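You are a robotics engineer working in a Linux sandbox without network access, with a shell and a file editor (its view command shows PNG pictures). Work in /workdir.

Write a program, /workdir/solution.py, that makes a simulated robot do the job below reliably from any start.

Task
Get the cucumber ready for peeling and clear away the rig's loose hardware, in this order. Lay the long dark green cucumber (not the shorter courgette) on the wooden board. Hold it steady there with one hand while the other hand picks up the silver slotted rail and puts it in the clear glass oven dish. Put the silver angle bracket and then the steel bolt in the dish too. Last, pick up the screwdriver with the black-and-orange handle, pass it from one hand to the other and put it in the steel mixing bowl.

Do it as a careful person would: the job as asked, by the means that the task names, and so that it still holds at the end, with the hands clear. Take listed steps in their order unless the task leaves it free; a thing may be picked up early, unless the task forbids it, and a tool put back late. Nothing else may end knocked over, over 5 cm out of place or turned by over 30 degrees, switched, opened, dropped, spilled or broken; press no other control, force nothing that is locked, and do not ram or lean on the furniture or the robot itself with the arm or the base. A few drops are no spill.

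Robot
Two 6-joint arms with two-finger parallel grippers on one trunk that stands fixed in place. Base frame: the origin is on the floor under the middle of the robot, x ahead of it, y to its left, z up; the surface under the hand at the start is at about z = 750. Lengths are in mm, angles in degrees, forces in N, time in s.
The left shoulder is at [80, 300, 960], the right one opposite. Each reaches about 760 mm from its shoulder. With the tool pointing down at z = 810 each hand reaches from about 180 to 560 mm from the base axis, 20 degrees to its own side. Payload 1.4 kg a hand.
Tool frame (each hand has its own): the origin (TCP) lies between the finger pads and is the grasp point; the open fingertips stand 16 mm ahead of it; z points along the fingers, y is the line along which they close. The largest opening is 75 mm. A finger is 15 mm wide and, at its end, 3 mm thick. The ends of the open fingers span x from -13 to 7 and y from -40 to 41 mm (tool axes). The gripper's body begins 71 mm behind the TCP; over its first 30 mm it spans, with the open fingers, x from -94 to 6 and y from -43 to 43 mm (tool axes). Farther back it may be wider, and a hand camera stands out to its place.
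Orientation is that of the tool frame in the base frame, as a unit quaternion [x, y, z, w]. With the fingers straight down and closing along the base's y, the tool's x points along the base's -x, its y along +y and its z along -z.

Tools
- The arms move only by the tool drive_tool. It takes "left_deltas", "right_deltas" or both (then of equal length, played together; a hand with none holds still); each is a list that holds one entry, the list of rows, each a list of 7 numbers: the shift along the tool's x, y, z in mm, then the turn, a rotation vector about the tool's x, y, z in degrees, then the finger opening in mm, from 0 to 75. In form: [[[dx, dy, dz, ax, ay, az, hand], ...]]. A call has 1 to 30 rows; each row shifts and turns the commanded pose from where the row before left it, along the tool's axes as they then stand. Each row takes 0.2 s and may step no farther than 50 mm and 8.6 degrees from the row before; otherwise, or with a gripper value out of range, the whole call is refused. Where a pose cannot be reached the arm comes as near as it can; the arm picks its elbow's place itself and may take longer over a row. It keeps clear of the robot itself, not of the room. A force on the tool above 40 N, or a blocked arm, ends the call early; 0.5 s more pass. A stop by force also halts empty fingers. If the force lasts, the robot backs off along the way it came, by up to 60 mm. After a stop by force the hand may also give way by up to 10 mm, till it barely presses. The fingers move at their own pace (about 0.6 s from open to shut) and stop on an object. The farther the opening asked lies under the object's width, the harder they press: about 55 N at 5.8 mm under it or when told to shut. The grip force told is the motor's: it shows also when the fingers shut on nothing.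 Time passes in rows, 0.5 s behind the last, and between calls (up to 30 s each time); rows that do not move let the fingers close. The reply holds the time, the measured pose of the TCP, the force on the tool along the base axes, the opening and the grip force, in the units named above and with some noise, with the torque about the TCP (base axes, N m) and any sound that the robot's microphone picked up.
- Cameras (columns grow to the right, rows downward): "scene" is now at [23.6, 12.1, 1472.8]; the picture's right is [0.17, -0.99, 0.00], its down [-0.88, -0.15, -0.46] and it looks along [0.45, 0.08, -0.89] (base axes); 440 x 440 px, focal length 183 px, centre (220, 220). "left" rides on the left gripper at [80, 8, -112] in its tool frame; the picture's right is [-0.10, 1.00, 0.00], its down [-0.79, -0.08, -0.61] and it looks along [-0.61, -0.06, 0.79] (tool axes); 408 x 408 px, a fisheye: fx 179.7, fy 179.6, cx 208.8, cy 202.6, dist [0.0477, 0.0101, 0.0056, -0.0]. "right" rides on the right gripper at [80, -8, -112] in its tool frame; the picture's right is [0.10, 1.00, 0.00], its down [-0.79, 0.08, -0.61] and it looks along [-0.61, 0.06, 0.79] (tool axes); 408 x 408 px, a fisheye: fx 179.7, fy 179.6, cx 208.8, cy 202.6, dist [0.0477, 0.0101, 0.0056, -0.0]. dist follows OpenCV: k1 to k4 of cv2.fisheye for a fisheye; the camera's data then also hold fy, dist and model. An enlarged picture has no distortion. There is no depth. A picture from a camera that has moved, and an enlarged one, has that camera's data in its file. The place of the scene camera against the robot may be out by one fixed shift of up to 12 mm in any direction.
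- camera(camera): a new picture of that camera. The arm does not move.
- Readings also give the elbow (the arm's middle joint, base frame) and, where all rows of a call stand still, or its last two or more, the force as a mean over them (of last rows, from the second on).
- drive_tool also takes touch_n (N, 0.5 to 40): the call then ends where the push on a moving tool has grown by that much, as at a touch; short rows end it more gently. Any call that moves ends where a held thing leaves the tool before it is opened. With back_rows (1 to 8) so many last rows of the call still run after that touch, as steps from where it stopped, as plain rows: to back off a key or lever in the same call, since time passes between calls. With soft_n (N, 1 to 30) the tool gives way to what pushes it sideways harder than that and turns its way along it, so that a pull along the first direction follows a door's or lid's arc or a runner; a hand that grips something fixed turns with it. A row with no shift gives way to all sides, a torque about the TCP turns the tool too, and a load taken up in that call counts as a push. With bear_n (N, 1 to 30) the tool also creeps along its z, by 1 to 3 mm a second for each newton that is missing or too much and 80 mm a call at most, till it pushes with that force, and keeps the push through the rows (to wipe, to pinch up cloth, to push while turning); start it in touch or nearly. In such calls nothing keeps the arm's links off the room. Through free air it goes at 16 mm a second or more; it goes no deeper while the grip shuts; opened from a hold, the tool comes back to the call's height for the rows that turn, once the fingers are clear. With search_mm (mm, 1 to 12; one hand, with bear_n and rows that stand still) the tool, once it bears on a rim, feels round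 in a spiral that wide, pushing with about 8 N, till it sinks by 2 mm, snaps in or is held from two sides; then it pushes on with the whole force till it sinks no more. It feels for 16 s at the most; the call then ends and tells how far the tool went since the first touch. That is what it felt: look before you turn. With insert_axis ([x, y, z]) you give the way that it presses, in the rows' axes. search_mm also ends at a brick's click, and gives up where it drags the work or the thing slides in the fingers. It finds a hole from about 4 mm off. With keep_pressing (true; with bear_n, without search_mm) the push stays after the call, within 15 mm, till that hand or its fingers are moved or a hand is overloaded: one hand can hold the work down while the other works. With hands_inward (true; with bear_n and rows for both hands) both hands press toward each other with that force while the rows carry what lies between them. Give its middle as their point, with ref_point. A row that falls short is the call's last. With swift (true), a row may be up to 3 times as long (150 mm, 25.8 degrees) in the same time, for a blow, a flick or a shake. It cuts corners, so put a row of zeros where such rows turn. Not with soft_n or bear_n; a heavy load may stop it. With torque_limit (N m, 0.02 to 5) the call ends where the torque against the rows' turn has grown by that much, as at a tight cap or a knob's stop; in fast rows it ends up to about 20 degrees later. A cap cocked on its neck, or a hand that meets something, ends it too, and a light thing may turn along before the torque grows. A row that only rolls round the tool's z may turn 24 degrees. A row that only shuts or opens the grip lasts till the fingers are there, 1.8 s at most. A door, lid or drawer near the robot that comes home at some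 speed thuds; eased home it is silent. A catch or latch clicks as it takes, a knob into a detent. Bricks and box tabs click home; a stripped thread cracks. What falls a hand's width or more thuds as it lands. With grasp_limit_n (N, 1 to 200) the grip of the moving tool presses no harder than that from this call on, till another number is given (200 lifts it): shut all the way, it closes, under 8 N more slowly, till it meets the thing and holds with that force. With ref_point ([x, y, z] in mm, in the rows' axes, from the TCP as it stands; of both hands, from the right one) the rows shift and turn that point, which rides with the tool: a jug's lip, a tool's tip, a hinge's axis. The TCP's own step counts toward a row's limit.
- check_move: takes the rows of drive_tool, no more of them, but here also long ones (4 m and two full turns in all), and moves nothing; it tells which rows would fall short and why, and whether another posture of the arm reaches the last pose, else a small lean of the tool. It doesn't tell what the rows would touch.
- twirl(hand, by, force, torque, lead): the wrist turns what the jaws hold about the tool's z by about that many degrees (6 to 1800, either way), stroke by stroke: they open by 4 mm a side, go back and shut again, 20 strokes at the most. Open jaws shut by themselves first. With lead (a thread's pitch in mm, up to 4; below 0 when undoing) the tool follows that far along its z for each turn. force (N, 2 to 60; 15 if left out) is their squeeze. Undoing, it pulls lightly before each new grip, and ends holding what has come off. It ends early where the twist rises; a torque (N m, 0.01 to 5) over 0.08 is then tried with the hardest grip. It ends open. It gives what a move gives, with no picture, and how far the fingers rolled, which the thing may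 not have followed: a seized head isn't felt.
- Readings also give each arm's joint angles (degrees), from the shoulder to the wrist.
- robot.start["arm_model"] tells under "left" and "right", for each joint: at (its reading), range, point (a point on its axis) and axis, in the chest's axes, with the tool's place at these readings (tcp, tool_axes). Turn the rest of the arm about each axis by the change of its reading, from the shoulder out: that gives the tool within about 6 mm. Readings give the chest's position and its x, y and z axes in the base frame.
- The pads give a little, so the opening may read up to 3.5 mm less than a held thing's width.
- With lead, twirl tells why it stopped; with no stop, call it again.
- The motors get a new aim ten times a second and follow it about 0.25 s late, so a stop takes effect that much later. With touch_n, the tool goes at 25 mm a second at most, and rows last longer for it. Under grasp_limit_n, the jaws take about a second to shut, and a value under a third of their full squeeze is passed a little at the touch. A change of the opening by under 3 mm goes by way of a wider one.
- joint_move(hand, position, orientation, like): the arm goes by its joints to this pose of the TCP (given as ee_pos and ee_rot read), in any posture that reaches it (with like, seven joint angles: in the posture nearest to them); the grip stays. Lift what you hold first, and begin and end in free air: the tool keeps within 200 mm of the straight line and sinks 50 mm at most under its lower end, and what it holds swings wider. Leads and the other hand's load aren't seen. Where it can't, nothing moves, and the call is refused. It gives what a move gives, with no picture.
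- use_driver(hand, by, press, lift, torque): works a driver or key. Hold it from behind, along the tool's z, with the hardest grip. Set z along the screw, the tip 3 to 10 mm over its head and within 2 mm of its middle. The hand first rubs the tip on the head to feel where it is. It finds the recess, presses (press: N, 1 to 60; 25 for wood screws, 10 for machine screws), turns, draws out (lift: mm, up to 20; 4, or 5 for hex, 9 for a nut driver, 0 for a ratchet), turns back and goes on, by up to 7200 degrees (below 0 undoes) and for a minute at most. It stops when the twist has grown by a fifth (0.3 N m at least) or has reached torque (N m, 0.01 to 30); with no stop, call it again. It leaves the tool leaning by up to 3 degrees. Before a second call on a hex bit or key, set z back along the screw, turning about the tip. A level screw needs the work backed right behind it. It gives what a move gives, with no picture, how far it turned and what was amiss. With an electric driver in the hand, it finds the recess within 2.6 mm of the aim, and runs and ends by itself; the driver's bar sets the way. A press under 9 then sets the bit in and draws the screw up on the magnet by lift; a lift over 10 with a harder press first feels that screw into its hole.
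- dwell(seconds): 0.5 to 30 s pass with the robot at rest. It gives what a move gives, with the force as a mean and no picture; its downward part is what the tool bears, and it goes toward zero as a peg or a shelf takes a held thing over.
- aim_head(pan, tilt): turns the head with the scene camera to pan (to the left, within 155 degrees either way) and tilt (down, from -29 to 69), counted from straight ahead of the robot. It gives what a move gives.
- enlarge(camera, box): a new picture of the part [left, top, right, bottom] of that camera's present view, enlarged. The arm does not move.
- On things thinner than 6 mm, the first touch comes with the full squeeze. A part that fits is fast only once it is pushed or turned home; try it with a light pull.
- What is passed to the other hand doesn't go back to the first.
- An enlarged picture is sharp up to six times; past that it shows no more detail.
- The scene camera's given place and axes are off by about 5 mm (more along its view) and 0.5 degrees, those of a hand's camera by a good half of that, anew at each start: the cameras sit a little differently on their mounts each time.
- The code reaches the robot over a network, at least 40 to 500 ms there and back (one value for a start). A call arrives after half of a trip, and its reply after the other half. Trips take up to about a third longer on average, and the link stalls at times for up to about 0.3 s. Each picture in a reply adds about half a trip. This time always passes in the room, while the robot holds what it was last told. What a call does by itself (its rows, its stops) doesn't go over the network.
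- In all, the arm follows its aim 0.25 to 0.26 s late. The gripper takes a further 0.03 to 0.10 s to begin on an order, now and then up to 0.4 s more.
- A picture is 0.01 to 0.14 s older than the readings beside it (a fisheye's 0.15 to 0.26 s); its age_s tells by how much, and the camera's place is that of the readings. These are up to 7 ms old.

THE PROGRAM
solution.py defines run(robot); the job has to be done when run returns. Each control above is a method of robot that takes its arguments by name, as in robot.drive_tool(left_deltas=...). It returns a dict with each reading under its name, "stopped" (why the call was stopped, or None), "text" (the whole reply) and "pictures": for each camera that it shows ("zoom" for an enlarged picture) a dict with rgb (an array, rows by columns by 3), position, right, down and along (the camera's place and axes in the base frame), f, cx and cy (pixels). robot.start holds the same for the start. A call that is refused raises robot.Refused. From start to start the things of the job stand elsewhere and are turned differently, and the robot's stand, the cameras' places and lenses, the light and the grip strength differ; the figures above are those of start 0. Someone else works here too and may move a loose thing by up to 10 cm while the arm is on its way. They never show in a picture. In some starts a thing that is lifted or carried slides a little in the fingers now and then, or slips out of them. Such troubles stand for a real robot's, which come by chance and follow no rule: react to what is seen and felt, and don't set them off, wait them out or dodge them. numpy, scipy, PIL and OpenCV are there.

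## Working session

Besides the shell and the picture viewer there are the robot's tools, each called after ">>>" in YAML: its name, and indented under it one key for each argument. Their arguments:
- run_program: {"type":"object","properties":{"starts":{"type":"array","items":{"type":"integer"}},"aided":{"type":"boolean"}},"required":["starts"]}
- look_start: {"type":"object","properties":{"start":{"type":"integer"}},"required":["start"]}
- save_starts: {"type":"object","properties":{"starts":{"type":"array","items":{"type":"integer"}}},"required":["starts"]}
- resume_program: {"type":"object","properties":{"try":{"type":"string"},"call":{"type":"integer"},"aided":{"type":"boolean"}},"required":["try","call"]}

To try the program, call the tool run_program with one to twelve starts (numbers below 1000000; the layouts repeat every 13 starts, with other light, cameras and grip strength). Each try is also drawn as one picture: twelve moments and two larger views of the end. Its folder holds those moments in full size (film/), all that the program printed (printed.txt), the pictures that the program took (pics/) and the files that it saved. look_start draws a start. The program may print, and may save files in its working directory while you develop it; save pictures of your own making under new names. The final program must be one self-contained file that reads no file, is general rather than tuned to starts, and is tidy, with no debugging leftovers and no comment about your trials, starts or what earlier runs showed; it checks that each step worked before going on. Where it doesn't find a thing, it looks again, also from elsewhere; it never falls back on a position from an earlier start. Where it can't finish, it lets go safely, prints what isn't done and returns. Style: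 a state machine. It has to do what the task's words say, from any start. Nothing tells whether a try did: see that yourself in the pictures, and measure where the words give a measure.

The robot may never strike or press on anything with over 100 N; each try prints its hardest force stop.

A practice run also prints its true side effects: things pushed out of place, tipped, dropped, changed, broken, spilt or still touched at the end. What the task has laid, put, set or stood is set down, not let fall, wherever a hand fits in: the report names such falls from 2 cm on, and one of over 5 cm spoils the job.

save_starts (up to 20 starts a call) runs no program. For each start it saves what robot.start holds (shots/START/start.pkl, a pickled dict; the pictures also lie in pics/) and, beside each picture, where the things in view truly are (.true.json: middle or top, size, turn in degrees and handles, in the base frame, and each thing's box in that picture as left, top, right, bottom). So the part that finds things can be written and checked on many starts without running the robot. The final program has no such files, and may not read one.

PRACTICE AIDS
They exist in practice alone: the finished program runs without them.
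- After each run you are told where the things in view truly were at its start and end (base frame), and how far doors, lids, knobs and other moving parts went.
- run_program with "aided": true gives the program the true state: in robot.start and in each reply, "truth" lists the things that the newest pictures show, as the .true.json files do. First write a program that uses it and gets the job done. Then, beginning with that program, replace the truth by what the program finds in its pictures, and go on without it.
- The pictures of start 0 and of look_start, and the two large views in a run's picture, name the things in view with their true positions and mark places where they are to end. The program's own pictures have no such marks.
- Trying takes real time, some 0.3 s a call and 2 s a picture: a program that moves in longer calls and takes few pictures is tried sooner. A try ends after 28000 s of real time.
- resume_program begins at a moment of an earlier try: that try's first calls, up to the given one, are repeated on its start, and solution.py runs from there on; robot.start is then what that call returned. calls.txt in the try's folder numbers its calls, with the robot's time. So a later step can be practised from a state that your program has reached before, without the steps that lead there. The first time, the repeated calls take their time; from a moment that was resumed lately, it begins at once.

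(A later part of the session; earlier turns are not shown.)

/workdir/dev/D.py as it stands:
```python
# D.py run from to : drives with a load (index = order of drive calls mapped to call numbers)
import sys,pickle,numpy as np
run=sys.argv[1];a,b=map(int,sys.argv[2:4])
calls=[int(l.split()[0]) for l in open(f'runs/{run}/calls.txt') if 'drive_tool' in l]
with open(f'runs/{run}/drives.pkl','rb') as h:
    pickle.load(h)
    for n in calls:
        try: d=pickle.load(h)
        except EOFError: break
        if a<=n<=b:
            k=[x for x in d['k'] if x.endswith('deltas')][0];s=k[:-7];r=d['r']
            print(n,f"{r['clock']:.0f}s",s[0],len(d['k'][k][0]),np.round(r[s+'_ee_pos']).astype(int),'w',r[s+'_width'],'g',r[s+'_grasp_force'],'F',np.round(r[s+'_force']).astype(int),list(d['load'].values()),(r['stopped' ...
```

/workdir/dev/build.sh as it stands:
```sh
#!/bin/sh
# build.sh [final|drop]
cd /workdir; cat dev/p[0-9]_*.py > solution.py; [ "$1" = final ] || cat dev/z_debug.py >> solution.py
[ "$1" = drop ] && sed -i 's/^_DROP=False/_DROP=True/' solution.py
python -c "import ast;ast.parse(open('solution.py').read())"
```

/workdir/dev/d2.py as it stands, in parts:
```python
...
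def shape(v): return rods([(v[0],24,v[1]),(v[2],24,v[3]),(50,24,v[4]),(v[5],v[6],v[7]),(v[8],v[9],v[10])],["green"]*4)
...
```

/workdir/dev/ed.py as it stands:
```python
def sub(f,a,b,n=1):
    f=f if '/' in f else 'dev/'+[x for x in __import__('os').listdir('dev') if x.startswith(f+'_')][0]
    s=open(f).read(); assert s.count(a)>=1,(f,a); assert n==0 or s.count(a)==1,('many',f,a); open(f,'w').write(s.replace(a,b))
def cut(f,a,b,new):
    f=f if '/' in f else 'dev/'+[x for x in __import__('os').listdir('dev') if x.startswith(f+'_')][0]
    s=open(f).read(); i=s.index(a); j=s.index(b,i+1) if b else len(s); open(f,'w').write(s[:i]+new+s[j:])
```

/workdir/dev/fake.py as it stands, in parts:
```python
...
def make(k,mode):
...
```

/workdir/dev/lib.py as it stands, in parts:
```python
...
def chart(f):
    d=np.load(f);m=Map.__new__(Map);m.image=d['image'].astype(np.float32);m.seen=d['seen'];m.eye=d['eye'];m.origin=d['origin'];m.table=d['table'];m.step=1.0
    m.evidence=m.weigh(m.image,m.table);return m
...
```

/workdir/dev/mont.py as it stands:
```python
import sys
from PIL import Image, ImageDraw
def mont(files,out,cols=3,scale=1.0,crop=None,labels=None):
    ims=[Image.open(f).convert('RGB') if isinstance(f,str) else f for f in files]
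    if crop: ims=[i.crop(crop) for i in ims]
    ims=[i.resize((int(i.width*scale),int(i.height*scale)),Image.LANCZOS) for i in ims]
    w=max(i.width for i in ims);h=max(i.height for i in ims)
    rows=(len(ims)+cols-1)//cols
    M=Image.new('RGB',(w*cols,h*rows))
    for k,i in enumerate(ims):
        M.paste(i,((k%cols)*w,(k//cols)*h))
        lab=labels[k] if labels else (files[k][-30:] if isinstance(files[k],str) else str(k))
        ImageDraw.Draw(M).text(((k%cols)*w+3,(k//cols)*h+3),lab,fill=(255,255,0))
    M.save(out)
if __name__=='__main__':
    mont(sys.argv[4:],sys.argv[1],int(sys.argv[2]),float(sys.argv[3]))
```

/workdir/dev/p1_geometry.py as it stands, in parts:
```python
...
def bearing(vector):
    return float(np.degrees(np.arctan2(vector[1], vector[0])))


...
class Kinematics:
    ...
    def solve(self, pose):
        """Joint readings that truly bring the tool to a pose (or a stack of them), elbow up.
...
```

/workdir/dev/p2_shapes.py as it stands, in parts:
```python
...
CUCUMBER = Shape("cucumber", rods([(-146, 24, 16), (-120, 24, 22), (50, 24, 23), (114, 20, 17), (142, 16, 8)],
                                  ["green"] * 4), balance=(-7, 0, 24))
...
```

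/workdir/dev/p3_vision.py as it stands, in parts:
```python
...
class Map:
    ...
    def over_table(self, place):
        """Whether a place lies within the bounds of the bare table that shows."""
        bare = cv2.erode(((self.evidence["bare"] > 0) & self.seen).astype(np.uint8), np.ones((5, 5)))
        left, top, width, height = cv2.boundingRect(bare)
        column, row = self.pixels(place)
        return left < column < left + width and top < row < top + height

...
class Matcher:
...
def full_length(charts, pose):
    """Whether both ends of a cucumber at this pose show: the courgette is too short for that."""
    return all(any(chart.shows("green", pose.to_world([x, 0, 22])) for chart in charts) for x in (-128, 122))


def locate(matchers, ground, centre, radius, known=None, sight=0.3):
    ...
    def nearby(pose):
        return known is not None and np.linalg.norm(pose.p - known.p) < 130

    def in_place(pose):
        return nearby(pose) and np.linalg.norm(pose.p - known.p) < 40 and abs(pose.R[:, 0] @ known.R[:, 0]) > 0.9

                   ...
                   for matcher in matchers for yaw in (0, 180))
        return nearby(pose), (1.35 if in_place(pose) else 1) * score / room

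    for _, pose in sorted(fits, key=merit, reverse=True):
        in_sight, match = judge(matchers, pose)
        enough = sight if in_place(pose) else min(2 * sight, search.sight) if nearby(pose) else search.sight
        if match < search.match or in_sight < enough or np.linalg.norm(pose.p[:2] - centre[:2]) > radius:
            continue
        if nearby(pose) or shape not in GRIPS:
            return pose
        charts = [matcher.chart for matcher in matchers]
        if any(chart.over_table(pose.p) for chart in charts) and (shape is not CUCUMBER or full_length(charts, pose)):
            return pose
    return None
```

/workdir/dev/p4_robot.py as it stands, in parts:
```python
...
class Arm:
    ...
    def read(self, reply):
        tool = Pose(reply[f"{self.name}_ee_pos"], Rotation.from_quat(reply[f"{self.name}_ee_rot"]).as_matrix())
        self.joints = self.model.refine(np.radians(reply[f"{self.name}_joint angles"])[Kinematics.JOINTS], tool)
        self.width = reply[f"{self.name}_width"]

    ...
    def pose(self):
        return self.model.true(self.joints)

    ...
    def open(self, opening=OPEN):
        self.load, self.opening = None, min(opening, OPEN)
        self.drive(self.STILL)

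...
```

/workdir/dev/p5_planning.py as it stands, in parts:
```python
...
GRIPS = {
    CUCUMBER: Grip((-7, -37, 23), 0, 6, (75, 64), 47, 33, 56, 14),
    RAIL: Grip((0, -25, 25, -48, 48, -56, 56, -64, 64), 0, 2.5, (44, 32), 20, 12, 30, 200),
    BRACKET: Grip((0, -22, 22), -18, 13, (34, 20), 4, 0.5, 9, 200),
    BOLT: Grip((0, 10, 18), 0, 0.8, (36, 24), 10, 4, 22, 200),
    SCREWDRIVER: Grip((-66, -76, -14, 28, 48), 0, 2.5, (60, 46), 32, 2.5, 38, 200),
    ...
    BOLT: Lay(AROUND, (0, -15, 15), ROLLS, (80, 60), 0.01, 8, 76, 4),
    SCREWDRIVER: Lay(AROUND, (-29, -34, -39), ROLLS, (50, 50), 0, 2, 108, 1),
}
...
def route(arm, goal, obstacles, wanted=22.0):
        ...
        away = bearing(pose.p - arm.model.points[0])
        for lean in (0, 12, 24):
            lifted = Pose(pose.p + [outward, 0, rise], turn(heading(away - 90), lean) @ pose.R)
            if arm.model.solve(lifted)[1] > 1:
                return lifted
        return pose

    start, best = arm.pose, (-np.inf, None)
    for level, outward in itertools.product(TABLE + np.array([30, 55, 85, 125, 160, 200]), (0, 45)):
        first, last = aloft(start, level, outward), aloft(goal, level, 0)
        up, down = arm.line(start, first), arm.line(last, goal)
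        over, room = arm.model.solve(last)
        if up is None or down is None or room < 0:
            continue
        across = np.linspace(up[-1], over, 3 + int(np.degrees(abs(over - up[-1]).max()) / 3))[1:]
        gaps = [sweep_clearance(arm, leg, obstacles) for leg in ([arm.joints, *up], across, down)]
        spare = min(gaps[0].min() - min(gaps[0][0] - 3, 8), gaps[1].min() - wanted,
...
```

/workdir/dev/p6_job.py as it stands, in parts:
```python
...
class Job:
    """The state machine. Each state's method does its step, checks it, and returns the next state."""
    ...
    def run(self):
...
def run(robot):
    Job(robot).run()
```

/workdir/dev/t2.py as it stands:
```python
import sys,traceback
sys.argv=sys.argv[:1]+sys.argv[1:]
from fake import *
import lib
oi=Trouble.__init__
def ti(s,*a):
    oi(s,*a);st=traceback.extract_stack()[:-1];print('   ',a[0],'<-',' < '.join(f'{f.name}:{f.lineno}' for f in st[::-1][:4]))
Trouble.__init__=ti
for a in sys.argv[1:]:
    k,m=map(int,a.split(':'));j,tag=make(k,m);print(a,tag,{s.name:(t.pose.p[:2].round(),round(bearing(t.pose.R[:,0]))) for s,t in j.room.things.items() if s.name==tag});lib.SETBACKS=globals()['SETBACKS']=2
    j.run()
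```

View /workdir/view/a.png

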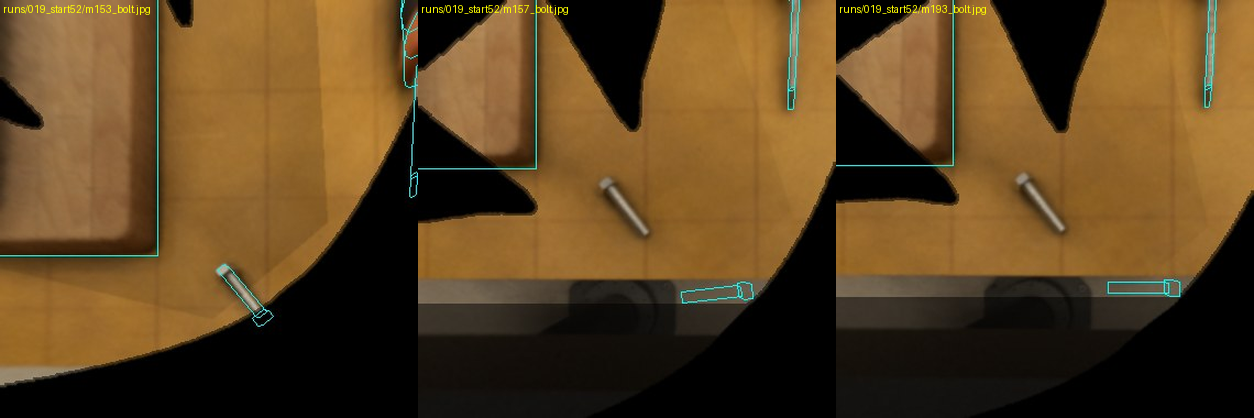

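```bash
cd /workdir; dev/L 019_start46 226 256 "tips" | grep -v "notice \(cucumber\|dish\|screw\)"; python dev/D.py 019_start46 234 250; grep -h "TRUTH moved steel\|TRUTH moved oven\|TRUTH moved wood" runs/01[0-9]_*/log.txt | head
```

```text
[226] right glide [402 -168 876] err [0.9 0.8 5.3] 0.9 F [-1.3, 1.9, -0.7]
[227] left grip 0 -> 26.1 57.6
[228] right travel [230 -450 950] lean0 yaw-0 err [1.1 0.4 -1.2] q [-35 -3 114 65 90 -36]
[228] == PLACE screwdriver
[232] left travel [660 237 916] lean31 yaw-94 err [-0.6 0.2 -5.6] q [11 58 44 49 92 -87]
[233] left look [0 0 0] [0 0 0] held err [3 -7 12] yaw 1 tilt 135/45
[234] set_down [660 237 808] lean31 yaw-94 low 759.3
[235] left glide [660 237 916] err [1.4 0.5 7 ] 0.4 F [1.0, -0.2, -2.8]
[236] left glide [660 237 916] err [-0.2 -1.3 0.3] 0.2 F [-1.4, 0.3, -2.5]
[245] left glide [660 237 820] err [1.8 0.1 6.7] 0.6 F [-4.7, 1.3, 1.4]
[246] left feel [660 237 820] left 0.0 err [1.8 -0.2 -3 ]
[247] left glide [660 237 820] err [1.8 -1.1 1.1] 0.2 F [3.6, 0.0, -1.5]
[248] left glide [660 237 807] err [6.6 1.9 9 ] 2.0 F [2.1, -0.3, 2.8]
[249] TRUTH moved steel mixing bowl [665.0, 206.0, 805.0] -> [662.0, 199.0, 800.0] 92.0 0
[249] left grip 40 -> 39.3 0.1
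[250] left glide [666 239 828] err [-4.2 1.4 -7.9] 1.2 F [-0.3, -0.4, -2.7]
[251] left glide [661 240 916] err [2 0.2 6.6] 0.8 F [-2.5, 0.6, 0.1]
[252] left grip 75 -> 75.0 0.0
[252] == CHECK screwdriver
[253] left travel [300 320 960] lean0 yaw-0 err [-3.2 -1.4 -0.8] q [-4 6 104 72 89 -6]
[254] == REVIEW screwdriver
[254] left travel [300 320 960] lean0 yaw-0 err [-3.2 -1.4 -0.8] q [-4 6 104 72 89 -6]
[254] right travel [230 -450 950] lean0 yaw-0 err [1.1 0.4 -1.2] q [-35 -3 114 65 90 -36]
235 362s l 2 [671 237 917] w 25.5 g 56.9 F [ 1  0 -3] ['screwdriver'] 
236 363s l 2 [670 235 910] w 25.5 g 57.2 F [-1  0 -2] ['screwdriver'] 
237 365s l 4 [669 236 898] w 25.5 g 57.1 F [ 8 -1  1] ['screwdriver'] 
238 366s l 3 [670 235 889] w 25.5 g 57.2 F [ 8 -1 -1] ['screwdriver'] 
239 368s l 4 [671 236 880] w 25.5 g 57.1 F [-3  0  0] ['screwdriver'] 
240 369s l 4 [668 234 866] w 25.5 g 57.1 F [-9  3 -1] ['screwdriver'] 
241 370s l 3 [669 236 856] w 25.5 g 56.6 F [2 0 0] ['screwdriver'] 
242 372s l 3 [670 235 848] w 25.5 g 56.9 F [5 0 0] ['screwdriver'] 
243 373s l 4 [670 235 835] w 25.5 g 56.5 F [-2  1  1] ['screwdriver'] 
244 375s l 4 [668 235 824] w 25.5 g 56.6 F [1 1 1] ['screwdriver'] 
245 376s l 4 [671 236 820] w 25.5 g 57.2 F [-5  1  1] ['screwdriver'] 
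246 378s l 3 [671 235 811] w 25.5 g 57.1 F [-5  0  1] ['screwdriver'] 
247 379s l 2 [671 234 815] w 25.5 g 56.7 F [ 4  0 -2] ['screwdriver'] 
248 381s l 6 [676 237 810] w 25.5 g 57.0 F [2 0 3] ['screwdriver'] 
249 382s l 3 [675 237 807] w 39.3 g 0.1 F [ 0 -1  3] [] 
250 384s l 6 [671 239 814] w 39.3 g 0.0 F [ 0  0 -3] [] 
[268 378s cpu46]    TRUTH moved steel mixing bowl [662.0, 256.0, 804.0] -> [661.0, 249.0, 800.0] 91.0 0
[249 382s cpu37]    TRUTH moved steel mixing bowl [665.0, 206.0, 805.0] -> [662.0, 199.0, 800.0] 92.0 0
```

```bash
cd /workdir; cat > /tmp/edit.py <<'EOF'
exec(open('dev/ed.py').read())
sub('p5','(50, 50), 0, 2, 108, 1)','(50, 50), 0, 2, 108, -1)')
cut('p3','        if nearby(pose) or shape not in GRIPS:','    return None','''        if in_place(pose) or shape not in GRIPS:
            return pose
        charts = [matcher.chart for matcher in matchers]
        if any(chart.over_table(pose.p) for chart in charts):
            if shape is not CUCUMBER or nearby(pose) or full_length(charts, pose):
                return pose
''')
EOF
python /tmp/edit.py && dev/build.sh; tail -14 dev/p3_vision.py; cat dev/R.py; cat view/f2.txt view/f3.txt
```

```text
        return nearby(pose), (1.35 if in_place(pose) else 1) * score / room

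    for _, pose in sorted(fits, key=merit, reverse=True):
        in_sight, match = judge(matchers, pose)
        enough = sight if in_place(pose) else min(2 * sight, search.sight) if nearby(pose) else search.sight
        if match < search.match or in_sight < enough or np.linalg.norm(pose.p[:2] - centre[:2]) > radius:
            continue
        if in_place(pose) or shape not in GRIPS:
            return pose
        charts = [matcher.chart for matcher in matchers]
        if any(chart.over_table(pose.p) for chart in charts):
            if shape is not CUCUMBER or nearby(pose) or full_length(charts, pose):
                return pose
    return None
# R.py shape runglob [max n] : replay the logged notices of a shape with the present code
import sys
from lib import *
from multiprocessing import Pool
cv2.setNumThreads(1)
name=sys.argv[1];sh=SH[name];top=int(sys.argv[3]) if len(sys.argv)>3 else 330
def one(run):
    out=[];run=run[5:]
    for r in stream(f'runs/{run}/notices.pkl'):
        if r['shape']!=name or r['n']>top: continue
        room=room_of(r);ch=charts_of(run,r);ok=room.notice(sh,ch,*r['a'],**r['k'])
        ms=[Matcher(c,sh,room.obstacles(sh)) for c in ch]
        if ok: t=room.things[sh];out.append(f"{r['n']}:{perr(r,t)} m{judge(ms,t.pose)[1]*100:.0f}")
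        else:
            P=true_pose(r,name);v,m=judge(ms,P) if P else (0,0)
            if v>.5: out.append(f"{r['n']}:MISS v{v*100:.0f} m{m*100:.0f}")
    return run[4:]+' '+' | '.join(out)
with Pool(2) as p:
    for l in p.imap(one,sorted(glob.glob('runs/'+sys.argv[2]))): print(l[:260])
20 L7  3s  | Setback: no clear way for the left arm.
21 L8  27s cucu 0/-1 rail 3/5 brac 0/4 bolt 3/3 meet16 [406. 197. 850.] hold-76 take-10 meet16 [471.  91. 850.] hold-76 take-10 scre -1/23 | Setback: no clear way for the right arm. The job is done.
27 L1  5s cucu 0/-1 rail 4/8 brac 0/8 | Setback: the right hand cannot get at the bolt.
36 of 39
```

```bash
cd /workdir; export OMP_NUM_THREADS=1; python dev/R.py bolt '019_start5[12]' | cut -c1-300; python dev/t2.py 20:2 27:2 21:2 2>&1 | cut -c1-200 | awk '!s[$0]++'
```

```text
start51 20:-1,1,-174 m60 | 171:2,0,2 m78 | 188:1,0,1 m82 | 192:1,0,2 m69 | 227:1,1,1 m78
start52 20:1,-0,-1 m68 | 153:-3,0,-175 m74 | 157:1,1,2 m72 | 165:1,-0,177 m62 | 169:-3,0,-178 m70 | 177:-0,1,177 m63 | 181:-2,1,-178 m67 | 189:1,-1,2 m68 | 193:-2,-0,-180 m67 | 201:1,-0,0 m68 | 205:1,0,0 m71 | 239:-1,-1,178 m100
20:2  {}
    no clear way for the left arm <- route:173 < travel:266 < place:502 < run:140
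Setback: no clear way for the left arm.
    no clear way for the left arm <- route:173 < travel:266 < withdraw:360 < recover:540
    no clear way for the left arm <- route:173 < travel:266 < put_aside:344 < finish:550
Not done: lay the cucumber on the board.
Not done: put the rail in the dish while holding the cucumber.
Not done: put the bracket in the dish.
Not done: put the bolt in the dish.
Not done: pass the screwdriver from hand to hand and put it in the bowl.
27:2  {}
    the right hand cannot get at the bolt <- seize:279 < pick:446 < run:140 < <module>:11
Setback: the right hand cannot get at the bolt.
21:2  {}
    no clear way for the right arm <- route:173 < travel:266 < hand_over:464 < run:140
Setback: no clear way for the right arm.
The job is done.
```

```bash
cd /workdir; export OMP_NUM_THREADS=1; cat > dev/e4.py <<'EOF'
from fake import *
import lib,sys
k,m=map(int,sys.argv[1].split(':'));j,tag=make(k,m)
print({s.name:(t.pose.p[:2].round(),round(bearing(t.pose.R[:,0]))) for s,t in j.room.things.items()})
sc=lib.sweep_clearance;rt=lib.route;G=Job.run.__globals__
def route(arm,goal,obs,*a):
    try: return rt(arm,goal,obs,*a)
    except Trouble:
        print('start',arm.pose.p,np.degrees(arm.joints),'goal',goal.p,np.degrees(arm.model.solve(goal)[0]))
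        n=[0]
        def s2(arm,path,ob):
            g=sc(arm,path,ob)
            if g.min()<22:
                i=g.argmin();print('  leg',n[0]%3,len(path),'at',i,round(g.min()),'first',round(g[0]),'last',round(g[-1]),[o.shape.name for o in ob if sc(arm,[path[i]],[o])[0]<=g.min()+.01][:2])
            n[0]+=1;return g
        G['sweep_clearance']=s2
        try: rt(arm,goal,obs,*a)
        finally: sys.exit()
G['route']=route
j.run()
EOF
python dev/e4.py 20:2 | head -30; python dev/e4.py 21:2 | head -24; cat view/f3.txt
```

```text
{'board': (array([324.,  35.]), -174), 'bowl': (array([660., 200.]), 90), 'dish': (array([ 653., -283.]), -87), 'gauge': (array([300., 630.]), 180), 'gourd': (array([ 332., -502.]), 151), 'cucumber': (array([269., 351.]), -11), 'screwdriver': (array([ 420., -378.]), 2), 'rail': (array([ 397., -200.]), 26), 'bracket': (array([ 452., -255.]), -110), 'bolt': (array([ 442., -136.]), -155)}
start [262.2 352.6 772. ] [-13.5  11.1 144.8  21.7  93.  -25. ] goal [331.9  35.8 863. ] [40.8 28.2 94.7 54.6 93.  46.5]
  leg 0 4 at 3 -7 first 1 last -7 ['trunk']
  leg 1 25 at 4 -13 first -10 last 14 ['trunk']
  leg 2 1 at 0 14 first 14 last 14 ['trunk']
  leg 0 6 at 5 -1 first 1 last -1 ['trunk']
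  leg 1 25 at 0 -1 first -1 last 14 ['trunk']
  leg 2 1 at 0 14 first 14 last 14 ['trunk']
  leg 0 6 at 4 -21 first 1 last -21 ['trunk']
  leg 1 25 at 0 -22 first -22 last 14 ['trunk']
  leg 2 1 at 0 14 first 14 last 14 ['trunk']
  leg 0 7 at 5 -15 first 1 last -10 ['trunk']
  leg 1 25 at 0 -4 first -4 last 14 ['trunk']
  leg 2 1 at 0 14 first 14 last 14 ['trunk']
  leg 0 8 at 7 -21 first 1 last -21 ['trunk']
  leg 1 25 at 0 -21 first -21 last 14 ['trunk']
  leg 2 1 at 0 14 first 14 last 14 ['trunk']
  leg 0 9 at 5 -22 first 1 last -10 ['trunk']
  leg 1 25 at 0 -4 first -4 last 14 ['trunk']
  leg 2 1 at 0 14 first 14 last 14 ['trunk']
  leg 0 12 at 5 -22 first 1 last 14 ['trunk']
  leg 1 25 at 0 16 first 16 last 25 ['trunk']
  leg 2 3 at 2 14 first 18 last 14 ['trunk']
  leg 0 12 at 5 -22 first 1 last 18 ['trunk']
  leg 1 25 at 0 21 first 21 last 25 ['trunk']
  leg 2 3 at 2 14 first 18 last 14 ['trunk']
  leg 0 15 at 5 -22 first 1 last 40 ['trunk']
  leg 2 6 at 5 14 first 40 last 14 ['trunk']
  leg 0 15 at 5 -22 first 1 last 40 ['trunk']
  leg 2 6 at 5 14 first 40 last 14 ['trunk']
{'board': (array([344., -35.]), -179), 'bowl': (array([660., 150.]), 90), 'dish': (array([ 642., -325.]), -84), 'gauge': (array([300., 580.]), 180), 'gourd': (array([ 332., -552.]), 151), 'cucumber': (array([290., 323.]), 103), 'screwdriver': (array([ 353., -425.]), -78), 'rail': (array([ 446., -228.]), -118), 'bracket': (array([ 445., -325.]), 66), 'bolt': (array([ 295., -255.]), -125)}
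start [ 338.  -350.3  769.2] [  3.9  24.5 134.4  21.6 101.7 -96.4] goal [406.4 197.5 850.4] [ 37.6  76.6  54.8 -13.7  22.5  70.8]
  leg 0 4 at 3 -3 first -1 last -3 ['gourd']
  leg 1 57 at 26 -123 first 5 last 29 ['board', 'bowl']
  leg 0 6 at 0 -1 first -1 last 18 ['board', 'bowl']
  leg 1 57 at 26 -129 first 25 last 29 ['board', 'bowl']
  leg 0 6 at 4 -6 first -1 last -5 ['gourd']
  leg 1 57 at 26 -104 first 0 last 29 ['board', 'bowl']
  leg 0 7 at 0 -1 first -1 last 16 ['board', 'bowl']
  leg 1 57 at 26 -112 first 22 last 29 ['board', 'bowl']
  leg 0 9 at 4 -6 first -1 last 7 ['gourd']
  leg 1 57 at 26 -74 first 9 last 30 ['board', 'bowl']
  leg 0 10 at 0 -1 first -1 last 26 ['board', 'bowl']
  leg 1 57 at 26 -83 first 28 last 30 ['board', 'bowl']
  leg 0 12 at 4 -6 first -1 last 38 ['gourd']
  leg 1 57 at 26 -32 first 37 last 40 ['board', 'bowl']
  leg 0 13 at 0 -1 first -1 last 40 ['board', 'bowl']
  leg 1 57 at 26 -42 first 40 last 40 ['board', 'bowl']
  leg 0 15 at 4 -6 first -1 last 40 ['gourd']
  leg 1 57 at 31 -16 first 40 last 40 ['cucumber']
  leg 0 15 at 0 -1 first -1 last 40 ['board', 'bowl']
  leg 1 57 at 30 -14 first 40 last 40 ['cucumber']
  leg 0 18 at 4 -6 first -1 last 40 ['gourd']
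  leg 1 57 at 31 -11 first 40 last 40 ['cucumber']
```

```bash
cd /workdir; export OMP_NUM_THREADS=1; cat > /tmp/edit.py <<'EOF'
exec(open('dev/ed.py').read())
sub('p5','TABLE + np.array([30, 55, 85, 125, 160, 200]), (0, 45)):','TABLE + np.array([30, 55, 85, 125, 160, 200]), (0, 45, 100)):')
EOF
python /tmp/edit.py && dev/build.sh; python dev/t2.py 20:2 | cut -c1-200; sleep 120; cat view/f3.txt; pgrep -fa fake.py | head -3
```

```text
20:2  {}
The job is done.
```

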